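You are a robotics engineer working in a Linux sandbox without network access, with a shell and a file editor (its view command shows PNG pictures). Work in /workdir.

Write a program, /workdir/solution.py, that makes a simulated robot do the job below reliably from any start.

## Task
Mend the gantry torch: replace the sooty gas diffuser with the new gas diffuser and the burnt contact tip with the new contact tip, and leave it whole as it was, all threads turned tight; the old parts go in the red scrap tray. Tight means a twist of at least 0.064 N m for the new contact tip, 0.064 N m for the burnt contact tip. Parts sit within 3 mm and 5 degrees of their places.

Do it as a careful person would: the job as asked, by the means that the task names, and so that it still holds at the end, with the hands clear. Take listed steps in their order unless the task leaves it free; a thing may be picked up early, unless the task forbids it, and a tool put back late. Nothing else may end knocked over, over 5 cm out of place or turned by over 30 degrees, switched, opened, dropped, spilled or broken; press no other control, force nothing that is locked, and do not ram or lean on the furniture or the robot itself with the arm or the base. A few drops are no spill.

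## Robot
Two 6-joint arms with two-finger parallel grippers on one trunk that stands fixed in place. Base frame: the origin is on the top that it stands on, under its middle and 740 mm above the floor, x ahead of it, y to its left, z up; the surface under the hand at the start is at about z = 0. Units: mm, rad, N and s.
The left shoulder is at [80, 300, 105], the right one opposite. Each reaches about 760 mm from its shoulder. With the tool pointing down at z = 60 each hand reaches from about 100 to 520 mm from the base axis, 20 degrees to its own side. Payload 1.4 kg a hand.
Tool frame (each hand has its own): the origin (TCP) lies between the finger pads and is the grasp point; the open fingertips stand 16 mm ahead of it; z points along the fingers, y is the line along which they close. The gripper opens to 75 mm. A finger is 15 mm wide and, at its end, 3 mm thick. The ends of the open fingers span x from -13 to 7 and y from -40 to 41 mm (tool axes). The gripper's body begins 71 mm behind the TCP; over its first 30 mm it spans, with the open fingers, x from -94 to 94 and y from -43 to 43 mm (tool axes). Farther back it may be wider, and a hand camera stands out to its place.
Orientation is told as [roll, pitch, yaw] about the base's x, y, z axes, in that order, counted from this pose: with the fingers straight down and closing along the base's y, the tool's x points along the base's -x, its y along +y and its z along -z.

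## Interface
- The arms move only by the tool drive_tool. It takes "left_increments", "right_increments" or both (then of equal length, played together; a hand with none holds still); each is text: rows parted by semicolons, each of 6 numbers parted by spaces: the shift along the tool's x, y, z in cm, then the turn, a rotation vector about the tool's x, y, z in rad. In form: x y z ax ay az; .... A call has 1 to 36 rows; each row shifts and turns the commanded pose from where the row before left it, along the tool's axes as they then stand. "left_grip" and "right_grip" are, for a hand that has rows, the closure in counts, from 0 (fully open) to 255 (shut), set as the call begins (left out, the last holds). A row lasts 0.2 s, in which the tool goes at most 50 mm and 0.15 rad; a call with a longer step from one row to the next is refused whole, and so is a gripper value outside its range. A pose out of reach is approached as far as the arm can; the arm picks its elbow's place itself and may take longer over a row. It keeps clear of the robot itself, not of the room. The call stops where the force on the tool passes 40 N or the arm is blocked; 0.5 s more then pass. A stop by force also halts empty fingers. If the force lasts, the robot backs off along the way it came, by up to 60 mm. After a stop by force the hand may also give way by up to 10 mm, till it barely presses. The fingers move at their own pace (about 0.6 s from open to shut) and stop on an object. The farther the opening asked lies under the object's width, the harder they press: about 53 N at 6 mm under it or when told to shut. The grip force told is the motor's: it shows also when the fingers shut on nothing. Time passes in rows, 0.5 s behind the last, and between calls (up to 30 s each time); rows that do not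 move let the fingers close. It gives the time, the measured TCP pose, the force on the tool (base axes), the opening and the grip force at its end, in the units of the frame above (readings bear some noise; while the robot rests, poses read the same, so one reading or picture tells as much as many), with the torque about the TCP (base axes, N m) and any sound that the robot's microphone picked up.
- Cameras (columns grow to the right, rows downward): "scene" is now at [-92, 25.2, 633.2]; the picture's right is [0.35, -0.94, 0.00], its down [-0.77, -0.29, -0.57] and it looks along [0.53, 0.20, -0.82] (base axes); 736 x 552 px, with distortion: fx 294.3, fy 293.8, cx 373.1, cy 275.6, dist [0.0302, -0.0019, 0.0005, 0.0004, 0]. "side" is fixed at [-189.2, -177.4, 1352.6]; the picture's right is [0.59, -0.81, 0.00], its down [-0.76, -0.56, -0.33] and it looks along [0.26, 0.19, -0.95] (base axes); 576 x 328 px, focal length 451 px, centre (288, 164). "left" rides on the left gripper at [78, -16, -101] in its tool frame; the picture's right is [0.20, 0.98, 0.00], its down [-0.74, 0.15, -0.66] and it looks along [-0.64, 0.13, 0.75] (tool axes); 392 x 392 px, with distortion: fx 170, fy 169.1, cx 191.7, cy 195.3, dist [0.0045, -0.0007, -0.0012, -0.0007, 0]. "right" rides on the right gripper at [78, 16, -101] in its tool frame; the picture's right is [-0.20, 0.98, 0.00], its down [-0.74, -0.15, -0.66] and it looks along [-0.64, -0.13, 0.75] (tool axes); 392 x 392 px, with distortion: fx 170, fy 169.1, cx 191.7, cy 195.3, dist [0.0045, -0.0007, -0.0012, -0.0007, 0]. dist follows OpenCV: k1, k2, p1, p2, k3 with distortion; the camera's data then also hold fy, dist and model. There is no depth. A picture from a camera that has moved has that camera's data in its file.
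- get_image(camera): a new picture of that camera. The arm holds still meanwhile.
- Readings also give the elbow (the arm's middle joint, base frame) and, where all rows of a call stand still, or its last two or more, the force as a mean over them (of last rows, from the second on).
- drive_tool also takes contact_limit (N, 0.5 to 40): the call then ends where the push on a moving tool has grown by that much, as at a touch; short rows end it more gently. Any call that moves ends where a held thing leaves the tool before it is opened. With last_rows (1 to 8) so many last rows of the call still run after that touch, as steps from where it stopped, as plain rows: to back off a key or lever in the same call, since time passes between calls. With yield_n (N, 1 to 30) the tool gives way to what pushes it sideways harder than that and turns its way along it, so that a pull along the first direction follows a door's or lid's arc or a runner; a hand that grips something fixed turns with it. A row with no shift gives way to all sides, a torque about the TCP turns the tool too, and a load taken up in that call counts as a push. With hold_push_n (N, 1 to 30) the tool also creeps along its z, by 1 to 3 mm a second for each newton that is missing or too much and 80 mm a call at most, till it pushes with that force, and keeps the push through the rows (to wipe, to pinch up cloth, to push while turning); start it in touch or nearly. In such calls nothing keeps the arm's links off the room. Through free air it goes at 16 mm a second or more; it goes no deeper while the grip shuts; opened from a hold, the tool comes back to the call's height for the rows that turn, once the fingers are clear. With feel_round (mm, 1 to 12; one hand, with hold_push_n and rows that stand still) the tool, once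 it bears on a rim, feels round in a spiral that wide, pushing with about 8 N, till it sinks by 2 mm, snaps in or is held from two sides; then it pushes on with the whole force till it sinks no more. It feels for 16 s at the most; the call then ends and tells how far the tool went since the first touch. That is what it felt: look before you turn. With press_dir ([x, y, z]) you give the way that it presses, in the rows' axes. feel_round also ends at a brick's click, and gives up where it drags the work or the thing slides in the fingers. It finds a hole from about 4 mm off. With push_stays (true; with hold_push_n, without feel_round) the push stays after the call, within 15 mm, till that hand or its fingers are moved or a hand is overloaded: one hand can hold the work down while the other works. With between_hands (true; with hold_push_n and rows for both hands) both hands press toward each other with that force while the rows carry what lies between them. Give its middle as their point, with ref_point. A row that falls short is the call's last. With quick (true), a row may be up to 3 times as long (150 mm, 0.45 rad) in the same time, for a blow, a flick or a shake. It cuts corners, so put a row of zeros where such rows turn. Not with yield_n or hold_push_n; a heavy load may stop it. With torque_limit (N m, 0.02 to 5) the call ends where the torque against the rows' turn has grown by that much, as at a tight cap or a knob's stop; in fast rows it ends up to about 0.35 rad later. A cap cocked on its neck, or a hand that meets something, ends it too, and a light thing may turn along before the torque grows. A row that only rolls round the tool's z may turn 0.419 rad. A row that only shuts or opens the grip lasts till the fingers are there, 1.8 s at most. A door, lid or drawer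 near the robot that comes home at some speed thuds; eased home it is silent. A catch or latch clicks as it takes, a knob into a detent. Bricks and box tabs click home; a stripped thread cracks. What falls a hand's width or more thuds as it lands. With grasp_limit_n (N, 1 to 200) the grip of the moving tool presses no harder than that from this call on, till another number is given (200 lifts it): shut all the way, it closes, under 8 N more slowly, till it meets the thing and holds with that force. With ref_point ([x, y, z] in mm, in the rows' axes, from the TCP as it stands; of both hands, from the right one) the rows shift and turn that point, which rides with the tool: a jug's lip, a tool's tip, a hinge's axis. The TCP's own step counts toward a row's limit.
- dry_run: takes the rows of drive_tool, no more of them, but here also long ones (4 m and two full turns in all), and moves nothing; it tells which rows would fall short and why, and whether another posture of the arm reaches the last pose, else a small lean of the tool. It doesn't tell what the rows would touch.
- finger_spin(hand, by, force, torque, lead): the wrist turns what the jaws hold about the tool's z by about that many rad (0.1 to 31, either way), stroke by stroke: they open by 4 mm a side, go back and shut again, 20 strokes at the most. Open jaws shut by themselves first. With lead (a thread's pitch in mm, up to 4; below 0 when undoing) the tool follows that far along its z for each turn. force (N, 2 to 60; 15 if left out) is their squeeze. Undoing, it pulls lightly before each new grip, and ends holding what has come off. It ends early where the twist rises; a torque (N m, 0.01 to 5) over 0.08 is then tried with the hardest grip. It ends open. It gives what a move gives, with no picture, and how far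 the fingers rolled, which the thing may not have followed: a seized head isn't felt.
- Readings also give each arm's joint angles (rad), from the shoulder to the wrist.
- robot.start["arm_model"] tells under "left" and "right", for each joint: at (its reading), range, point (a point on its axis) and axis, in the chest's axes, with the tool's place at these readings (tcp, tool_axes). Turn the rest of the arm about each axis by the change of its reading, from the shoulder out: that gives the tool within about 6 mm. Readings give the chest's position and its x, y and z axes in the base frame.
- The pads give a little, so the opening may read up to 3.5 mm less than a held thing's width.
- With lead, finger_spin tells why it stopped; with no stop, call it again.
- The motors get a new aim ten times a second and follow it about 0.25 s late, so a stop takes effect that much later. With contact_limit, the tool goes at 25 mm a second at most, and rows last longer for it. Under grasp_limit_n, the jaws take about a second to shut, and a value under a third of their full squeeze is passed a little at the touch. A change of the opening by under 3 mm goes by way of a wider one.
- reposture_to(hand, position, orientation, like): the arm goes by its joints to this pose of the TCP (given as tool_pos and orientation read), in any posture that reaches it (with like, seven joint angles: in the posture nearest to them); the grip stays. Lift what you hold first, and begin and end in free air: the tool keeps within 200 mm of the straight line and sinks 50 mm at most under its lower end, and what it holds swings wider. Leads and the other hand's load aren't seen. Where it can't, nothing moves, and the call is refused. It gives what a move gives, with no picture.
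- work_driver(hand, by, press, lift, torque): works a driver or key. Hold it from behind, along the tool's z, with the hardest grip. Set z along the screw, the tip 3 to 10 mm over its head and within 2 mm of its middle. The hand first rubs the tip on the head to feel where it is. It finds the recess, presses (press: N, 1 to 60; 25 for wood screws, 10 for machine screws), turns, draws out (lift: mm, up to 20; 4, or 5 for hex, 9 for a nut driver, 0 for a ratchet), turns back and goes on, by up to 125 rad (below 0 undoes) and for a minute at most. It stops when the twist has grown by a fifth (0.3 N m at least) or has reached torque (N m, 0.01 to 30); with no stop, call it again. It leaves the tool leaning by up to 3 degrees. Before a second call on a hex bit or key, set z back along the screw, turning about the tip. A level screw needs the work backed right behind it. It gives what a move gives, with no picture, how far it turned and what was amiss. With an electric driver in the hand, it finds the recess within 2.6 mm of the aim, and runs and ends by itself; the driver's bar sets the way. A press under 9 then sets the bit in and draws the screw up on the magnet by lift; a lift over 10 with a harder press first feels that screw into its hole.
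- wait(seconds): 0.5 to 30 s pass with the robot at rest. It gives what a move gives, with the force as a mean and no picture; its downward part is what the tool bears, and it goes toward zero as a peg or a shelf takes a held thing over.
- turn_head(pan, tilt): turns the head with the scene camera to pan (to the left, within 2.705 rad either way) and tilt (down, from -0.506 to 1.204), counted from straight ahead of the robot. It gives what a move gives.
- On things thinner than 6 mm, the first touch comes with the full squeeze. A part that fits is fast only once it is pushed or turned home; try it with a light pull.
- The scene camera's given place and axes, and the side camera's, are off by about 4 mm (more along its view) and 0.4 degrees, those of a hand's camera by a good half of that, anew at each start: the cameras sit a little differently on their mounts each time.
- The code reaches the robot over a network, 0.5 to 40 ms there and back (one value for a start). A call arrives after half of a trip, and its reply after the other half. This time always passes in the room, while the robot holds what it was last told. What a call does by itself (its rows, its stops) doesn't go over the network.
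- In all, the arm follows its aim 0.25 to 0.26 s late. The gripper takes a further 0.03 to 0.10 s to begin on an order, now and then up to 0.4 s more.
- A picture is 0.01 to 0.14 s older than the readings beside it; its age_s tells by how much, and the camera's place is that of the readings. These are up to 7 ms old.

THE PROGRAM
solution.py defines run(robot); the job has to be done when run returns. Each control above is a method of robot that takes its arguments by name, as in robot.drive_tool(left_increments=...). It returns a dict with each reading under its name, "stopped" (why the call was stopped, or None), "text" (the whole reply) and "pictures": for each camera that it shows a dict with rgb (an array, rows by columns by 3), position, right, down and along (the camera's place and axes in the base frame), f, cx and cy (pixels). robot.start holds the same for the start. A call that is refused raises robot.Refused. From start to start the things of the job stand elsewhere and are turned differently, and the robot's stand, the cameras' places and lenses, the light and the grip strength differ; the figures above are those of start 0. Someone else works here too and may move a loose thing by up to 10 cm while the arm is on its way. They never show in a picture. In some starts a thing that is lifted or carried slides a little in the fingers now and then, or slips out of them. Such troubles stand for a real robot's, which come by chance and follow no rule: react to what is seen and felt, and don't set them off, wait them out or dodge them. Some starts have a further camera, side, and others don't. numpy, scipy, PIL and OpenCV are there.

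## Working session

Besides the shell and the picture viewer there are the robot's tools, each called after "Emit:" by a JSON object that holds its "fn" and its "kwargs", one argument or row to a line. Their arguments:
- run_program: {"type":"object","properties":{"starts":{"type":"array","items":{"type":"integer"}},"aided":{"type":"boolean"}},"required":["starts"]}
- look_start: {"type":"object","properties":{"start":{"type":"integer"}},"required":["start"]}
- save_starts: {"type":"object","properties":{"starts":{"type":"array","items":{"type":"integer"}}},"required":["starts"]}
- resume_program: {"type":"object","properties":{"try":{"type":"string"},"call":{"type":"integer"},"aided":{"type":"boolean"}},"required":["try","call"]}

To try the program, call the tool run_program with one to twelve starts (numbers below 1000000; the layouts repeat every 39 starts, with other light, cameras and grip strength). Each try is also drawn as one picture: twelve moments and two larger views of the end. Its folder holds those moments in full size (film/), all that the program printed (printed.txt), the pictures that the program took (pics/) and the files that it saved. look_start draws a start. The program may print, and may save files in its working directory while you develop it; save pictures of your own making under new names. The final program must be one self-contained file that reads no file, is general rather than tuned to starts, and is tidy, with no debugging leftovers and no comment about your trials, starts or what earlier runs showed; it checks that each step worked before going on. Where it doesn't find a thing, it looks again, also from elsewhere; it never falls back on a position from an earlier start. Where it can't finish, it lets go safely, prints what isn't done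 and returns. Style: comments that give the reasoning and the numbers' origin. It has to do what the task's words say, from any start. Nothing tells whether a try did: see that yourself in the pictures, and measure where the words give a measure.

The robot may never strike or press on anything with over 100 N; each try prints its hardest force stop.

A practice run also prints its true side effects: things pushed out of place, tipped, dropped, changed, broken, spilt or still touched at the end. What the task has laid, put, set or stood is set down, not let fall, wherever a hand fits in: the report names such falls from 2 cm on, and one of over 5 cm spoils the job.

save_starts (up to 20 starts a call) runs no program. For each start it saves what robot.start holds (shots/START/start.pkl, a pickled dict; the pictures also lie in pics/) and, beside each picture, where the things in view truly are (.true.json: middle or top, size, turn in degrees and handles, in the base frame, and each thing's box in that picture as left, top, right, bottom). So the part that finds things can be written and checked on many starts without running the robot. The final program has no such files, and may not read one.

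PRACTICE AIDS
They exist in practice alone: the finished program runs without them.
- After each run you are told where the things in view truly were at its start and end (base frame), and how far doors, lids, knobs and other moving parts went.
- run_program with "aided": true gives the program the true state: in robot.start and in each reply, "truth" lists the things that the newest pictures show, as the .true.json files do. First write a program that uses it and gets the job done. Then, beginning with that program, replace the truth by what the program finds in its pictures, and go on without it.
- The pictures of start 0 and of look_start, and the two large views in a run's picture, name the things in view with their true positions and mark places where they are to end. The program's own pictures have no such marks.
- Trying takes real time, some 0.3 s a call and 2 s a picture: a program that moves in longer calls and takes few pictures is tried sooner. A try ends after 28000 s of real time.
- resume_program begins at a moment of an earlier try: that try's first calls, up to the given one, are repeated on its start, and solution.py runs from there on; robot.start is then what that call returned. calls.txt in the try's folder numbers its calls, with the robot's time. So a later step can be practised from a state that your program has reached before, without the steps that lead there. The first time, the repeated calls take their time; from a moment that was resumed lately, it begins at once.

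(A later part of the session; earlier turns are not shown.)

```bash
cd /workdir/dev; wc -l k_*.py; cat k_geom.py k_vis.py
```

```text
  238 k_arm.py
  236 k_cell.py
  266 k_find.py
  152 k_geom.py
  258 k_job.py
  143 k_room.py
  313 k_steps.py
   43 k_test.py
  291 k_vis.py
 1940 total
import copy

import cv2
import numpy as np
from scipy.ndimage import map_coordinates
from scipy.spatial.transform import Rotation

# ---------------------------------------------------------------------------
# Geometry. Poses are 4x4 matrices, lengths mm, angles rad.
# ---------------------------------------------------------------------------

AHEAD, LEFTWARD, UP = np.eye(3)
FLAT = np.array([1.0, 1.0, 0.0])


def norm(v):
    return np.linalg.norm(v, axis=-1)


def unit(v):
    return v / (norm(v)[..., None] + 1e-12)


def dot(a, b):
    return np.sum(a * b, axis=-1)


def turn(vector):
    """The rotation matrix of a rotation vector."""
    return cv2.Rodrigues(np.asarray(vector, float))[0]


def turn_of(matrix):
    return Rotation.from_matrix(matrix).as_rotvec()


def pose(place=(0, 0, 0), rotation=np.eye(3)):
    result = np.eye(4)
    result[:3, :3], result[:3, 3] = rotation, place
    return result


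def inverse(frame):
    return pose(-frame[:3, 3] @ frame[:3, :3], frame[:3, :3].T)


def carry(frame, points):
    """Points given in a frame, as seen from outside it."""
    return np.asarray(points, float) @ frame[:3, :3].T + frame[:3, 3]


def nudge(step):
    """The pose of a step of six numbers: a shift and a rotation vector."""
    return pose(step[:3], turn(step[3:]))


def step_of(frame):
    return np.r_[frame[:3, 3], turn_of(frame[:3, :3])]


def raised(frame, height):
    return pose(UP * height) @ frame


def spun(frame, centre, angle):
    """A frame turned about the vertical through a point."""
    return pose(centre) @ pose(rotation=turn(UP * angle)) @ pose(-np.asarray(centre)) @ frame


def along(place, axis):
    """The pose of a round part from its foot and its axis."""
    swing = np.cross(UP, axis)
    swing = unit(swing) if norm(swing) > 1e-6 else AHEAD
    return pose(place, turn(swing * np.arccos(np.clip(axis[2], -1, 1))))


def blend(start, end, share):
    step = step_of(inverse(start) @ end)
    return start @ nudge(step * share)


def wrapped(angle, period=2 * np.pi):
    return (angle + period / 2) % period - period / 2


FINGERS_DOWN = np.diag([-1.0, 1.0, -1.0])


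def hand_at(place, heading, lean):
    """A tool pose with level jaws whose fingers lean from straight down toward a heading."""
    return pose(place, turn(UP * heading) @ turn(-LEFTWARD * lean) @ FINGERS_DOWN)


def heading_of(hand):
    return np.arctan2(-hand[0, 1], hand[1, 1])


# ---------------------------------------------------------------------------
# The arms' kinematics; lengths from the robot's arm_model. Joints: base yaw,
# shoulder, elbow, wrist pitch, wrist side swing, roll.
# ---------------------------------------------------------------------------

SIDE = {"left": 1, "right": -1}
UPPER_ARM, FOREARM, FOREARM_BEND = 264.0, np.hypot(245, 60), np.arctan2(60, 245)
WRIST_LINK = 74.0
WRIST_TO_TCP = np.array([-44, 0, -166.3])
LINKS = [(0, 0, 0), (20, 0, 0), (0, 0, UPPER_ARM), (245, 0, 60), (0, 0, -WRIST_LINK), (0, 0, 0)]
JOINT_AXES = [UP, LEFTWARD, LEFTWARD, LEFTWARD, AHEAD, UP]
JOINT_ZERO = np.array([0, 0, np.pi / 2, np.pi / 2, 0, 0])


def forward(angles):
    """Tool pose, and a point and the axis of each joint, from the arm's shoulder."""
    place, rotation, points, axes = np.zeros(3), np.eye(3), [], []
    for link, axis, angle in zip(LINKS, JOINT_AXES, angles - JOINT_ZERO):
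        place = place + rotation @ link
        points.append(place)
        axes.append(rotation @ axis)
        rotation = rotation @ turn(axis * angle)
    tool = pose(place + rotation @ WRIST_TO_TCP, rotation @ FINGERS_DOWN)
    return tool, np.array(points), np.array(axes)


def backward(tool):
    """The elbow-up joint angles of a tool pose; None where it is too far."""
    flange = tool[:3, :3] @ FINGERS_DOWN
    wrist = tool[:3, 3] - flange @ WRIST_TO_TCP
    yaw = np.arctan2(wrist[1], wrist[0])
    local = turn(-UP * yaw) @ flange
    pitch = np.arctan2(local[0, 2], local[2, 2])
    out = np.hypot(wrist[0], wrist[1]) - LINKS[1][0] + WRIST_LINK * np.sin(pitch)
    high = wrist[2] + WRIST_LINK * np.cos(pitch)
    cosine = (out**2 + high**2 - UPPER_ARM**2 - FOREARM**2) / (2 * UPPER_ARM * FOREARM)
    if abs(cosine) > 1:
        return None
    bend = np.arccos(cosine)
    shoulder = np.arctan2(out, high) - np.arctan2(FOREARM * np.sin(bend), UPPER_ARM + FOREARM * cosine)
    elbow = bend + FOREARM_BEND
    return np.array([yaw, shoulder, elbow, pitch + np.pi - shoulder - elbow,
                     -np.arcsin(local[1, 2]), np.arctan2(local[1, 0], local[1, 1])])


def weight_torques(angles):
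    """Roughly what the arm's weight puts on each joint (N m). Only its course matters:
    how far it bends each joint is measured."""
    tool, points, axes = forward(angles)
    centres = [(points[1] + points[2]) / 2, (points[2] + points[3]) / 2,
               (points[3] + points[4]) / 2, points[4], points[4] + 70 * tool[:3, 2]]
    masses = np.array([1.5, 1.0, 0.45, 0.4, 0.7])
    borne = masses * (np.arange(6)[:, None] <= np.arange(1, 6))
    moments = borne @ centres - borne.sum(1)[:, None] * points
    return dot(np.cross(moments, -9.81e-3 * UP), axes)
from k_geom import *

# ---------------------------------------------------------------------------
# Pictures, and fitting a known outline to their edges
# ---------------------------------------------------------------------------


def given_pose(picture):
    """The camera's pose as the robot tells it; its rounded axes are made square again."""
    u, _, v = np.linalg.svd(np.array([picture["right"], picture["down"], picture["along"]], float).T)
    return pose(picture["position"], u @ v)


class View:
    """A picture with its lens and the best known pose of its camera."""

    def __init__(self, picture, frame):
        self.rgb = picture["rgb"].astype(np.float32)
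        self.focal = np.array([picture["f"], picture.get("fy", picture["f"])], float)
        self.centre = np.array([picture["cx"], picture["cy"]]) - 0.5  # to pixel middles
        self.dist = np.array(picture.get("dist", np.zeros(5)), float)
        self.frame = frame

    @property
    def eye(self):
        return self.frame[:3, 3]

    def project(self, points, thing=np.eye(4)):
        """Pixels of points that are given in the frame `thing`."""
        local = carry(inverse(self.frame) @ thing, points)
        depth = np.maximum(local[..., 2], 1.0)
        x, y = np.clip(local[..., 0] / depth, -3, 3), np.clip(local[..., 1] / depth, -3, 3)
        k1, k2, p1, p2, k3 = self.dist
        r2 = x * x + y * y
        gain = 1 + k1 * r2 + k2 * r2**2 + k3 * r2**3
        return self.centre + self.focal * np.stack(
            [x * gain + 2 * p1 * x * y + p2 * (r2 + 2 * x * x),
             y * gain + p1 * (r2 + 2 * y * y) + 2 * p2 * x * y], -1)

    def ray(self, pixels):
        pixels = np.asarray(pixels, float)
        lens = np.array([[self.focal[0], 0, self.centre[0]], [0, self.focal[1], self.centre[1]], [0, 0, 1]])
        flat = cv2.undistortPoints(pixels.reshape(-1, 1, 2), lens, self.dist).reshape(pixels.shape)
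        return np.concatenate([flat, np.ones(pixels.shape[:-1] + (1,))], -1) @ self.frame[:3, :3].T

    def on_level(self, pixels, height):
        ray = self.ray(pixels)
        return self.eye + ray * ((height - self.eye[2]) / ray[..., 2])[..., None]

    def inside(self, pixels, border=3):
        return ((pixels > border) & (pixels < np.array(self.rgb.shape[1::-1]) - 1 - border)).all(-1)

    def colour(self, pixels):
        where = [pixels[..., 1], pixels[..., 0]]
        return np.stack([map_coordinates(self.rgb[..., i], where, order=1, mode="nearest")
                         for i in range(3)], -1)

    def edges(self, outline, thing, reach, weights=None):
        """Searches across an outline, `reach` pixels each way, for the colour step.

        An outline is points, its tangents there and the outward directions. With weights,
        only a rise of that colour mix toward the outside counts. Gives the edges' pixels,
        their normals, their strength and the colours within and without.
        """
        points, tangents, outward = outline
        pixels = self.project(points, thing)
        normals = unit((self.project(points + 0.1 * tangents, thing) - pixels)[:, ::-1] * [1, -1])
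        normals *= np.sign(dot(normals, self.project(points + 0.1 * outward, thing) - pixels))[:, None]
        offsets = np.arange(-reach - 1, reach + 1.01, 0.25)
        colours = self.colour(pixels[:, None] + offsets[:, None] * normals[:, None])
        steps, offsets = colours[:, 8:] - colours[:, :-8], offsets[4:-4]
        steps = norm(steps) if weights is None else steps @ weights
        best = np.argmax(steps * np.exp(-0.5 * (offsets / reach) ** 2), 1)
        strength = steps[np.arange(len(points)), best]
        crest = np.maximum(steps - strength[:, None] / 2, 0) * (abs(offsets - offsets[best, None]) < 1.6)
        shift = crest @ offsets / (crest.sum(1) + 1e-9)
        found = pixels + shift[:, None] * normals
        strength = strength * (self.inside(found) & (abs(shift) < reach - 0.3))
        return found, normals, strength, self.colour(found - 2 * normals), self.colour(found + 2 * normals)


EDGE_NOISE = 0.4  # px; thrice an edge's own scatter, since neighbouring edges err alike


def match(view, find_edges, thing, doubt, reaches, step=np.zeros(6)):
    """Fits the pose of a thing to the picture's edges, searching ever closer.

    `doubt` is the covariance of a step in the thing's own frame. find_edges(thing, reach)
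    gives model points, their edge pixels and normals. Returns the step, its covariance
    and the number of edges that agree with the result.
    """
    prior = np.linalg.inv(doubt)
    for reach in reaches:
        points, found, normals = find_edges(thing @ nudge(step), reach)
        scale = max(EDGE_NOISE, (reach - 2) / 3)
        for _ in range(4):
            frame = thing @ nudge(step)
            pixels = view.project(points, frame)
            misses = dot(pixels - found, normals)
            slopes = np.stack([dot(view.project(points + 0.01 * axis, frame) - pixels, normals) / 0.01
                               for axis in np.eye(3)], -1)
            slopes = np.c_[slopes @ turn(step[3:]).T, np.cross(points, slopes)]
            weighted = slopes.T / (1 + (misses / scale) ** 2) ** 1.5 / scale**2
            information = weighted @ slopes + prior
            step = step - np.linalg.solve(information, weighted @ misses + prior @ step)
    return step, np.linalg.inv(information), int(np.sum(abs(misses) < 0.7))


def joined(parts):
    return [np.concatenate(column) for column in zip(*parts)]


def chosen(columns, which):
    return [column[which] for column in columns]


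def segment(start, end, count, outward):
    start, end = np.asarray(start, float), np.asarray(end, float)
    points = start + (np.arange(count)[:, None] + 0.5) / count * (end - start)
    return points, np.tile(unit(end - start), (count, 1)), np.tile(outward, (count, 1))


def circle(centre, radius, count=12):
    angles = np.arange(count) * 2 * np.pi / count
    outward = np.c_[np.cos(angles), np.sin(angles), np.zeros(count)]
    return np.asarray(centre) + radius * outward, np.cross(UP, outward), outward


def silhouette(profile, eye, spacing=1.5):
    """The outline of a solid turned about z, from its (height, radius) profile."""
    profile = np.array([(profile[0][0], 0), *profile, (profile[-1][0], 0)], float)
    runs = np.diff(profile, axis=0)
    faces = unit(np.c_[-runs[:, 1], runs[:, 0]])
    bearing, parts = np.arctan2(eye[1], eye[0]), []
    for (z, r), (dz, dr), (nz, nr) in zip(profile, runs, faces):
        cosine = (nr * r + nz * (z - eye[2])) / (nr * np.hypot(*eye[:2]) + 1e-9)
        if dz > 0.4 and abs(cosine) < 1:
            for angle in bearing + np.arccos(cosine), bearing - np.arccos(cosine):
                out = np.array([np.cos(angle), np.sin(angle), 0])
                parts.append(segment(z * UP + r * out, (z + dz) * UP + (r + dr) * out,
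                                     int(np.ceil(dz / spacing)), nr * out + nz * UP))
    for k in range(1, len(profile) - 1):
        if runs[k - 1, 0] * runs[k, 1] < runs[k - 1, 1] * runs[k, 0]:  # a convex rim
            z, r = profile[k]
            points, tangents, out = circle(z * UP, r, max(12, int(2 * np.pi * r / spacing)))
            below, above = [nr * out + nz * UP for nz, nr in faces[k - 1:k + 1]]
            grazed = dot(below, eye - points) * dot(above, eye - points) < 0
            parts.append(chosen((points, tangents, below + above), grazed))
    points, tangents, outward = joined(parts)
    sight = unit(eye - points)
    return points, tangents, unit(outward - sight * dot(outward, sight)[:, None])


def in_turned(profile, points, margin=0.0):
    heights, radii = np.array(profile, float).T
    radius = np.interp(points[..., 2], heights, radii + margin, left=-1, right=-1)
    return np.hypot(points[..., 0], points[..., 1]) < radius


def hidden(points, eye, solid, start=3.0):
    """Whether the lines of sight to points pass through a solid."""
    lengths = norm(eye - points)[:, None]
    runs = np.minimum(np.arange(start, 220, 1.5), np.maximum(lengths - 30, start))
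    return solid(points[:, None] + runs[..., None] * unit(eye - points)[:, None]).any(1)


# ---------------------------------------------------------------------------
# The fingers, as the hand cameras show them (tool frame)
# ---------------------------------------------------------------------------

FULL_OPENING = 75.0
# Corners of a finger's outline: x, distance out from the pad's face, z.
FINGER_OUTLINE = np.array([(-37.3, 0.3, -26), (-21.3, 0.3, -3), (-5.5, 0, 14.8), (5, 0.2, 15.3),
                           (6.1, 2.4, 14.9), (6.1, 4.3, 5), (5.8, 6.2, -5), (6.6, 7.8, -15), (6, 12.9, -25)])
RED_RISE = np.array([1.0, 0, 0])


def in_hand(points, opening, margin=1.5):
    """Whether points lie in the fingers or the gripper's body."""
    x, y, z = np.moveaxis(points, -1, 0)
    out = abs(y) - opening / 2
    back = np.interp(z, [-55, -15, 15], [38, 8, 2.5])
    finger = ((z < 15.3 + margin) & (x < 6.5 + margin) & (x > -6 - 0.85 * (15 - z) - margin)
              & (out > -margin) & (out < back + margin))
    return finger | (z < -50) & (x < 0) & (abs(y) < 75)


def finger_edges(view, tool, reach):
    eye, parts = carry(inverse(tool), view.eye), []
    for side in 1, -1:
        corners = (FINGER_OUTLINE + LEFTWARD * FULL_OPENING / 2) * [1, side, 1]
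        for start, end, count in zip(corners, corners[1:], (8, 8, 4, 2, 5, 5, 5, 5)):
            parts.append(segment(start, end, count, side * unit(np.cross(end - start, start - eye))))
    outline = joined(parts)
    found, normals, strength, _, _ = view.edges(outline, tool, reach, RED_RISE)
    return chosen((outline[0], found, normals), strength > 25)


# ---------------------------------------------------------------------------
# The torch. The world frame has its origin on the table under the torch's
# upright axis; its x and y run along the edges of the blue plate. Sizes are
# measured in the hand cameras' pictures.
# ---------------------------------------------------------------------------

PLATE_CORNERS = np.array([(45, -40), (45, 170), (-45, 170), (-45, -40)], float)
PLATE_TOP = 8.0
WASHERS = ([(x, y, 9.95, 5.57) for x in (36, -36) for y in (-31, 161)]
           + [(x, 102.2, 44.1, 6.1) for x in (16, -16)])


def is_blue(colours):
    return colours[..., 2] > 1.25 * colours[..., 0] + 6


def in_torch(points, top):
    """Whether points lie in the upright stack, the level neck or its clamp."""
    x, y, z = np.moveaxis(points, -1, 0)
    return ((np.hypot(x, y) < 15) & (z > 14) & (z < top)
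            | (np.hypot(x, z - 27) < np.where(y > 122, 17, 13)) & (y > 0) & (y < 165)
            | (abs(x) < 25) & (y > 79) & (y < 125) & (z < 42.5))


def plate_outline(eye):
    parts = []
    for start, end in zip(PLATE_CORNERS, np.roll(PLATE_CORNERS, -1, 0)):
        outward = np.cross(np.r_[unit(end - start), 0], UP)
        # On the near side the blue ends low on the flank, on the far side at the top edge.
        height = 2.0 if (eye[:2] - start) @ outward[:2] > 0 else PLATE_TOP
        inset = 0.01 * (end - start)
        parts.append(segment([*start + inset, height], [*end - inset, height],
                             int(norm(end - start) / 4), outward))
    for *centre, radius in WASHERS:
        points, tangents, outward = circle(centre, radius)
        parts.append((points, tangents, -outward))
    return joined(parts)


def plate_edges(view, torch, reach, solid):
    eye = carry(inverse(torch), view.eye)
    outline = plate_outline(eye)
    found, normals, strength, within, without = view.edges(outline, torch, reach, RED_RISE)
    good = (is_blue(within) & (strength > 20) & (without[:, 0] > 0.8 * without[:, 2])
            & ~hidden(outline[0], eye, solid))
    return chosen((outline[0], found, normals), good)


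def turned_edges(view, thing, reach, profile, solid, lowest=-1.0):
    """Edges along the silhouette of a round part, but for what `solid` (world frame) hides."""
    eye = carry(inverse(thing), view.eye)
    outline = silhouette(profile, eye)
    beside = outline[0] + 0.7 * outline[2]
    seen = ((outline[0][:, 2] > lowest) & ~hidden(beside, eye, lambda p: in_turned(profile, p), 0)
            & ~hidden(carry(thing, beside), view.eye, solid, 0))
    if not seen.any():
        return np.zeros((0, 3)), np.zeros((0, 2)), np.zeros((0, 2))
    outline = chosen(outline, seen)
    found, normals, strength, _, _ = view.edges(outline, thing, reach)
    return chosen((outline[0], found, normals), strength > 18)


def blue_patch(view):
    """The pixels of the largest blue patch that could be the plate, or None.

    The leaflet's drawings of it are smaller, the bench's blue frame is off the table."""
    blue = (view.rgb[..., 2] > 1.4 * view.rgb[..., 0] + 10) & (view.rgb[..., 2] > 45)
    blue = cv2.morphologyEx(blue.astype(np.uint8), cv2.MORPH_OPEN, np.ones((2, 2)))
    count, labels, stats, middles = cv2.connectedComponentsWithStats(blue)
    for label in 1 + np.argsort(-stats[1:, cv2.CC_STAT_AREA])[:8]:
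        place = view.on_level(middles[label], PLATE_TOP)
        if stats[label, cv2.CC_STAT_AREA] > 600 and view.ray(middles[label])[2] < 0 and norm(place - 65 * LEFTWARD) < 200:
            return np.argwhere(labels == label)[:, ::-1].astype(np.int32)
    return None


def rough_torch(view, doubt):
    """Where the torch seems to stand in a view that may be ten degrees off: the plate's
    border is drawn to the convex hull of the blue patch."""
    patch = blue_patch(view)
    if patch is None:
        return None
    hull = copy.copy(view)
    hull.rgb = cv2.fillConvexPoly(np.full_like(view.rgb, 255), cv2.convexHull(patch), (0, 0, 0))
    border = chosen(plate_outline(view.eye), slice(-12 * len(WASHERS)))
    swing = np.cross(unit(np.array([0, 55, PLATE_TOP]) - view.eye), unit(view.ray(patch.mean(0))))
    start = step_of(pose(view.eye) @ pose(rotation=turn(swing)) @ pose(-view.eye))

    def edges(torch, reach):
        found, normals, strength, _, _ = hull.edges(border, torch, reach, RED_RISE)
        return chosen((border[0], found, normals), strength > 50)

    return match(view, edges, np.eye(4), doubt, (40, 25, 15, 8), start)[0]
```

```bash
cd /workdir/dev; cat k_arm.py k_room.py
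```

```text
from k_vis import *

# ---------------------------------------------------------------------------
# An arm: where it truly is, and how to bring it somewhere
# ---------------------------------------------------------------------------

# How far the command must lead each joint before friction lets it move (rad), and the
# share of that lead which only winds up the gear; both from stepping single joints.
FRICTION_LEAD = np.array([12, 21, 19, 19.5, 20, 17]) * 1e-3
WIND_UP = np.array([0.34, 0.08, 0.03, 0.04, 0.12, 0.07])

# The errors that the hand camera measures against the torch: the joints' zeros, their
# bending under the arm's weight, a small rest that changes with the posture, and the
# shift and turn of the arm's foot and of the camera's mount.
ZEROS, BENDING, REST, FOOT, MOUNT = (slice(i, i + 6) for i in range(0, 30, 6))
USUAL_ERRORS = np.r_[np.array([0, 0, 0, 0, 0, 0, 0, 1.5, 0, 9, 18, 0]) * 1e-3, np.zeros(18)]
REST_SPREAD = 0.9e-3
ERROR_SPREAD = np.r_[[0.045] * 6, np.array([0.01, 2, 3, 8, 8, 0.01]) * 1e-3, [REST_SPREAD] * 6,
                     20, 10, 8, 0.015, 0.02, 0.015, [2.5] * 3, [0.004] * 3]


class Trouble(Exception):
    """A step did not go as it should."""


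class Arm:
    def __init__(self, robot, name):
        self.robot, self.name = robot, name
        self.shoulder_in_base = pose((60, 300 * SIDE[name], 105))
        self.shoulder = self.shoulder_in_base  # in the world frame, once the torch is found
        self.errors, self.doubt = USUAL_ERRORS.copy(), np.diag(ERROR_SPREAD**2)
        self.reply = robot.start
        self.command = self.link = backward(self.tool_reading())
        self.mount = (inverse(self.shoulder_in_base @ self.tool_reading())
                      @ given_pose(robot.start["pictures"][name]))
        self.lead, self.rest_lead = FRICTION_LEAD.copy(), np.zeros(6)
        self.in_step = self.calibrated = False
        self.load = self.held = None  # the part in the fingers, and its pose in the tool frame

    # -- readings and the error model

    def tool_reading(self):
        rotation = Rotation.from_euler("xyz", self.reply[self.name + "_orientation"]).as_matrix()
        return inverse(self.shoulder_in_base) @ pose(self.reply[self.name + "_tool_pos"], rotation @ FINGERS_DOWN)

    @property
    def opening(self):
        return self.reply[self.name + "_grip_width"]

    def take(self, reply):
        """Notes a reply's readings. What was known of a joint's rest error fades as it turns."""
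        self.reply = reply
        a = reply[self.name + "_joint angles"]
        side = SIDE[self.name]
        told = np.array([-side * a[0], a[1], a[3], a[4], side * (a[5] - np.pi / 2), side * a[6]])
        motors = (backward(self.tool_reading()) + told) / 2  # two readings with noise of their own
        link = motors - WIND_UP * (self.command - motors)
        kept = np.ones(len(self.errors))
        kept[REST] = 0.85 * np.exp(-abs(link - self.link) / 0.2)
        self.errors *= kept
        self.doubt = self.doubt * np.outer(kept, kept) + np.diag((1 - kept**2) * REST_SPREAD**2)
        self.link = link

    def offsets(self, link):
        return self.errors[ZEROS] + self.errors[REST] + self.errors[BENDING] * weight_torques(link)

    def foot(self):
        return self.shoulder @ nudge(self.errors[FOOT])

    def chain(self, link):
        """The true tool pose, joint points and joint axes at these link angles."""
        tool, points, axes = forward(link + self.offsets(link))
        foot = self.foot()
        return foot @ tool, carry(foot, points), axes @ foot[:3, :3].T

    @property
    def hand(self):
        return self.chain(self.link)[0]

    def camera_on(self, hand):
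        return hand @ self.mount @ nudge(self.errors[MOUNT])

    def angles_for(self, hand):
        true = backward(inverse(self.foot()) @ hand)
        return None if true is None else true - self.offsets(true - self.offsets(true))

    def camera_slopes(self):
        """The camera's step (shift of the world's origin, turn) for each of the errors."""
        hand, points, axes = self.chain(self.link)
        joints = np.c_[np.cross(points, axes), axes].T

        def own_steps(frame):
            rotation = frame[:3, :3]
            return np.block([[rotation, np.cross(frame[:3, 3], rotation.T).T], [np.zeros((3, 3)), rotation]])

        return np.hstack([joints, joints * weight_torques(self.link), joints,
                          own_steps(self.foot()), own_steps(self.camera_on(hand))])

    def learn(self, frame, covariance):
        """Kalman update of the errors from a camera pose that was fitted with their doubt as
        its prior; `covariance` is the doubt that this fit left."""
        slopes = self.camera_slopes()
        before = slopes @ self.doubt @ slopes.T
        gain = self.doubt @ slopes.T @ np.linalg.inv(before)
        for _ in range(3):
            self.errors += gain @ step_of(frame @ inverse(self.camera_on(self.hand)))
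        self.doubt -= gain @ (before - covariance) @ gain.T

    def picture(self):
        picture = self.robot.get_image(camera=self.name)["pictures"][self.name]
        return View(picture, self.camera_on(self.hand))

    def find_fingers(self, view):
        """Measures the camera's mount on the open fingers in its picture."""
        camera = self.mount @ nudge(self.errors[MOUNT])
        frame, view.frame = view.frame, camera
        # The fit moves the fingers in the camera's frame: the mount's step, reversed.
        def edges(moved, reach):
            points, found, normals = finger_edges(view, moved @ inverse(camera), reach)
            return carry(inverse(camera), points), found, normals

        before = self.doubt[MOUNT, MOUNT]
        step, covariance, count = match(view, edges, camera, before, (8, 6, 4, 3, 2.5))
        view.frame = frame
        if count < 50:
            return False
        gain = self.doubt[:, MOUNT] @ np.linalg.inv(before)
        self.errors -= gain @ step
        self.doubt -= gain @ (before - covariance) @ gain.T
        view.frame = self.camera_on(self.hand)
        return True

    # -- moving

    def rows(self, commands):
        """The arguments of drive_tool or dry_run that lead through joint commands."""
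        tools = [forward(angles)[0] for angles in [self.command, *commands]]
        steps = [step_of(inverse(a) @ b) * [0.1, 0.1, 0.1, 1, 1, 1] for a, b in zip(tools, tools[1:])]
        return {self.name + "_increments": "; ".join(" ".join(f"{v:.6f}" for v in s) for s in steps)}

    def allows(self, path):
        """Whether the robot would let the arm through these postures without meeting itself."""
        picks = np.unique(np.linspace(0, len(path) - 1, 36).round().astype(int))
        return "fall short" not in self.robot.dry_run(**self.rows([path[i] for i in picks]))["text"]

    def send(self, commands, closure=None, **options):
        """Plays joint commands as rows of drive_tool."""
        rows, last = [], self.command
        for command in commands:
            step = step_of(inverse(forward(last)[0]) @ forward(command)[0])
            count = int(max(norm(step[:3]) / 40, norm(step[3:]) / 0.13)) + 1  # a row's limits
            rows += [last + (command - last) * (i + 1) / count for i in range(count)]
            last = command
        if closure is not None:
            options[self.name + "_grip"] = int(closure)
        for first in range(0, len(rows), 36):
            reply = self.robot.drive_tool(**self.rows(rows[first:first + 36]), **options)
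            self.command = rows[first:first + 36][-1]
            if reply["stopped"] or "out of reach" in reply["text"]:
                self.lose_step(reply)
                raise Trouble(f"the {self.name} arm stopped: {reply['stopped'] or 'out of reach'}")
            self.take(reply)

    def lose_step(self, reply):
        """After a call that ended early the robot holds about where it is."""
        self.reply = reply
        self.command = backward(self.tool_reading())
        self.take(reply)
        self.in_step = False

    def get_in_step(self):
        """Rows only shift the command; this sets it outright. For free air."""
        tool = self.shoulder_in_base @ forward(self.link)[0]
        reply = self.robot.reposture_to(
            hand=self.name, position=list(tool[:3, 3]),
            orientation=list(Rotation.from_matrix(tool[:3, :3] @ FINGERS_DOWN).as_euler("xyz")))
        self.command = self.link
        self.take(reply)
        self.in_step = True

    def follow(self, path, free=True, **options):
        """Leads the joints along link angles, each by its friction's lead, and then lets the
        command fall back so that friction holds them. Free moves refine the leads."""
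        path = np.array([self.link, *path])
        ways = np.sign(np.diff(path, axis=0)) * (np.ptp(path, axis=0) > 1.5e-3)
        commands = [path[0] + self.rest_lead + 0.8 * ways[0] * self.lead]
        commands += list(path[1:] + self.rest_lead + ways * self.lead)
        commands += [commands[-1]] * 2 + [path[-1] + self.rest_lead]
        self.send(commands, **options)
        if free:
            tail = np.array([np.argmax(np.r_[way[::-1] != way[-1], True]) for way in ways.T])
            travel = abs(path[-1] - path[len(path) - 1 - tail, np.arange(6)])
            short = np.clip(path[-1] - self.link, -0.012, 0.012) * (ways[-1] != 0)
            self.rest_lead += 0.3 * short * np.where(travel > 0.012, 1, 0.5)
            self.lead = np.clip(self.lead + 0.12 * short * ways[-1], 0.7 * FRICTION_LEAD, 1.4 * FRICTION_LEAD)

    def line(self, start, end, stride=25.0):
        """Link angles along the straight line between hand poses, `stride` mm to a row."""
        step = step_of(inverse(start) @ end)
        count = int(max(norm(step[:3]), 250 * norm(step[3:])) / stride) + 1
        return [self.angles_for(start @ nudge(step * (i + 1) / count)) for i in range(count)]

    def move(self, *hands, stride=25.0, **options):
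        stops = [self.hand, *hands]
        path = [angles for a, b in zip(stops, stops[1:]) for angles in self.line(a, b, stride)]
        if any(angles is None for angles in path):
            raise Trouble(f"a place is too far for the {self.name} arm")
        self.follow(path, **options)

    def settle(self, hand, within=0.6, point=(0, 0, 0), height=1.5, tries=8):
        """Brings a point of the tool to where it lies in this hand pose.

        A joint slips by some mrad at random, which is a millimetre or more for the big ones.
        So once the height is right, only the wrist with its short levers trims.
        """
        goal = carry(hand, point)
        for _ in range(tries):
            now, points, axes = self.chain(self.link)
            miss = goal - carry(now, point)
            askew = turn_of(hand[:3, :3] @ now[:3, :3].T)
            coarse = abs(miss[2]) > height or norm(miss[:2]) > 4 or norm(askew[:2]) > 0.03
            if not coarse and norm(miss[:2]) < within:
                break
            if coarse:
                change = self.angles_for(hand) - self.link
                change *= abs(change) > 0.003
            else:
                levers = np.cross(axes, carry(now, point) - points)[3:, :2].T
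                ease = np.diag([1.0, 1.0, 9.0])
                change = np.r_[0, 0, 0, ease @ levers.T @ np.linalg.solve(levers @ ease @ levers.T + 100 * np.eye(2), miss[:2])]
            self.follow([self.link + change])
        return goal - carry(self.hand, point)

    def jaws(self, opening, force=200):
        """Sets the opening; shutting on a thing, the jaws press with `force` at most."""
        closure = np.clip(round(255 * (1 - opening / FULL_OPENING)), 0, 255)
        self.send([self.command] * (3 if force == 200 else 7), closure, grasp_limit_n=force)
        return self.opening
from k_arm import *

# ---------------------------------------------------------------------------
# Room to move: the hand as spheres, everything else as solids
# ---------------------------------------------------------------------------


class Solid:
    """A prism along its frame's z whose section is a rectangle grown by a radius.
    `berth` is how far the hand would like to stay from it."""

    def __init__(self, frame, low, high, half=(0, 0), radius=0.0, berth=12.0):
        self.frame, self.low, self.high = frame, low, high
        self.half, self.radius, self.berth = np.array(half, float), radius, berth

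    def outline(self):
        """Points on the surface, whose hull is the solid."""
        ring = circle((0, 0, 0), 1, 16)[0] @ turn(UP * 0.01)
        ring = ring * self.radius + np.sign(ring) * [*self.half, 0]
        heights = np.linspace(self.low, self.high, int((self.high - self.low) / 40) + 2)
        return carry(self.frame, (ring + heights[:, None, None] * UP).reshape(-1, 3))


BENCH = Solid(pose(), -50, 0, (2000, 2000), berth=0)
PLATE = Solid(pose((0, 65, 0)), 0, PLATE_TOP, (45, 105), berth=2)
TORCH = [Solid(along((0, 0, 27), LEFTWARD), 0, 80, radius=12.5),  # neck
         Solid(pose((0, 102, 0)), 0, 46, (25, 23)),  # clamp
         Solid(along((0, 0, 27), LEFTWARD), 124, 165, radius=17),  # hose nut
         Solid(pose(), 15, 50, radius=12.5),  # elbow
         Solid(pose(), 50, 65, radius=14),  # collar
         Solid(pose(), 65, 79, radius=11),  # the nozzle's seat
         Solid(pose(), 79, 101, radius=6.5)]  # the tip's holder


def robot_solids(base):
    """The head's post and the arms' columns, each with its foot. The robot itself refuses
    to bring a hand within some 30 mm of them."""
    return [Solid(base, 0, 30, radius=54, berth=20), Solid(base, 0, 150, radius=34, berth=35),
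            Solid(base @ along((0, 0, 130), unit(np.array([-0.55, 0, 1]))), 0, 320, radius=30, berth=35),
            *(Solid(base @ pose((60, y, 0)), 0, 150, radius=52, berth=35) for y in (300, -300)),
            *(Solid(base @ pose((60, y, 0)), 0, 6, (40, 104), berth=4) for y in (300, -300))]


def arm_solids(arm):
    """Upper arm, forearm and hand of an arm at rest."""
    hand, points, _ = arm.chain(arm.link)
    limbs = [Solid(along(a, unit(b - a)), -30, norm(b - a) + 30, radius=48, berth=35)
             for a, b in zip(points[1:3], points[2:4])]
    return limbs + [Solid(hand, -260, 16, (80, 50), 22, berth=35)]


def finger_spheres():
    """One finger, from its outline: x, distance out from the pad's face, z, radius."""
    spheres = []
    for z in 14, 9, 3, -4, -12, -22, -34, -48, -62, -76:
        radius = np.interp(z, [-62, -45, -25, -15, 15], [32, 25, 13, 8, 2.5]) / 2
        back = np.interp(z, [-62, -26, -3, 15], [-70, -37, -21, -5.5]) + radius
        count = int((6 - radius - back) / max(1.3 * radius, 4)) + 2
        spheres += [(x, radius, z, radius) for x in np.linspace(back, 6 - radius, count)]
    return np.array(spheres)


FINGER = finger_spheres()
BODY = np.array([(x, y, -88, 26) for x in (-76, -46, -16) for y in (-26, 0, 26)]
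                + [(-44, 0, -125, 40), (-44, 0, -166, 45), (-56, 0, -205, 58)], float)


def hand_spheres(name, opening):
    """Spheres (x, y, z, radius) round the fingers, the body and the camera on its stalk."""
    finger = FINGER + [0, opening / 2, 0, 0]
    camera = [(82, -16 * SIDE[name], -108, 28), (45, -12 * SIDE[name], -113, 14), (20, -8 * SIDE[name], -117, 14)]
    return np.vstack([finger, finger * [1, -1, 1, 1], BODY, camera])


# The joints' ranges, less what friction makes the command lead; the elbow stays a little bent.
LOWEST = np.array([-2.4, -1.4, 0.55, -1.46, -1.44, -1.99])
HIGHEST = np.array([2.4, 1.9, 2.9, 1.47, 1.44, 1.99])
# Out of the head camera's view of the bench and of the other arm's way, yet inside the
# bench's edge, where a wall may stand.
PARKED = {name: backward(hand_at(turn(UP * 0.6 * side) @ [195, 0, 110], 0.6 * side, 0.3))
          for name, side in SIDE.items()}


class Room:
    """The solids round an arm, for judging its postures and finding ways between them."""

    def __init__(self, arm, solids):
        self.arm = arm
        self.into = np.array([inverse(solid.frame) for solid in solids])
        self.sizes = np.array([[*s.half, s.radius, s.low, s.high] for s in solids]).T[..., None]
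        self.berth = np.array([solid.berth for solid in solids])

    def gaps(self, spheres):
        """Each solid's distance from the nearest of some spheres (x, y, z, radius)."""
        x, y, z = np.moveaxis(self.into[:, :3, :3] @ spheres[:, :3].T + self.into[:, :3, 3:], 1, 0)
        half_x, half_y, radius, low, high = self.sizes
        x, y, end = abs(x) - half_x, abs(y) - half_y, np.maximum(low - z, z - high)
        side = np.hypot(np.maximum(x, 0), np.maximum(y, 0)) + np.minimum(np.maximum(x, y), 0) - radius
        distance = np.hypot(np.maximum(side, 0), np.maximum(end, 0)) + np.minimum(np.maximum(side, end), 0)
        return (distance - spheres[:, 3]).min(1)

    def gaps_at(self, link, spheres):
        """The same for the arm in a posture, with spheres that are given in its tool frame."""
        hand, points, _ = self.arm.chain(link)
        limbs = np.c_[[points[2], (points[2] + points[3]) / 2, points[3]], [55, 45, 45]]
        return self.gaps(np.vstack([np.c_[carry(hand, spheres[:, :3]), spheres[:, 3]], limbs]))

    def cost(self, hand, spheres, margin=0.0):
        """How awkward a hand pose is: near solids, near the wrist's limits or far stretched."""
        link = self.arm.angles_for(hand)
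        if link is None or (link < LOWEST).any() or (link > HIGHEST).any():
            return np.inf
        gaps = self.gaps_at(link, spheres) - margin
        if gaps.min() < -0.5:
            return np.inf
        return (np.sum(np.maximum(self.berth - gaps, 0) ** 2 / (self.berth + 1)) + link[4] ** 2
                + 0.5 * link[5] ** 2 + 15 * max(link[3] - 1.38, 0) + 8 * max(1.2 - link[2], 0) ** 2)

    def aloft(self, link, radius):
        """A posture with the same swing and roll that has the hand well above the torch."""
        high = backward(hand_at((radius, 0, 130), 0, 0.45))
        return np.array([link[0], *high[1:5], link[5]])

    def route(self, goal, spheres, margin=0.0):
        """Link angles from the present posture to another: straight if there is room, else aloft."""
        start = self.arm.link
        ends = np.minimum(self.gaps_at(start, spheres), self.gaps_at(goal, spheres))
        wanted = np.minimum(np.maximum(self.berth, 18) + margin, ends)
        stops = [[]] + [vias for radius in (250, 200, 320) for vias in (
            [self.aloft(goal, radius)], [self.aloft(start, radius)],
            [self.aloft(start, radius), self.aloft(goal, radius)])]
        best = -np.inf, None
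        for vias in stops:
            corners = [start, *vias, goal]
            # 0.06 rad of the base joint is about 20 mm of the hand.
            path = np.vstack([np.linspace(a, b, int(abs(b - a).max() / 0.06) + 2)[1:]
                              for a, b in zip(corners, corners[1:])])
            gaps = np.min([self.gaps_at(link, spheres) for link in path], 0)
            if (gaps >= 0.6 * wanted - 1).all() or (gaps >= wanted - 1).all():
                return path
            if (gaps >= np.minimum(4, ends - 1)).all():
                best = max(best, ((gaps - wanted).min(), path), key=lambda entry: entry[0])
        return best[1]
```

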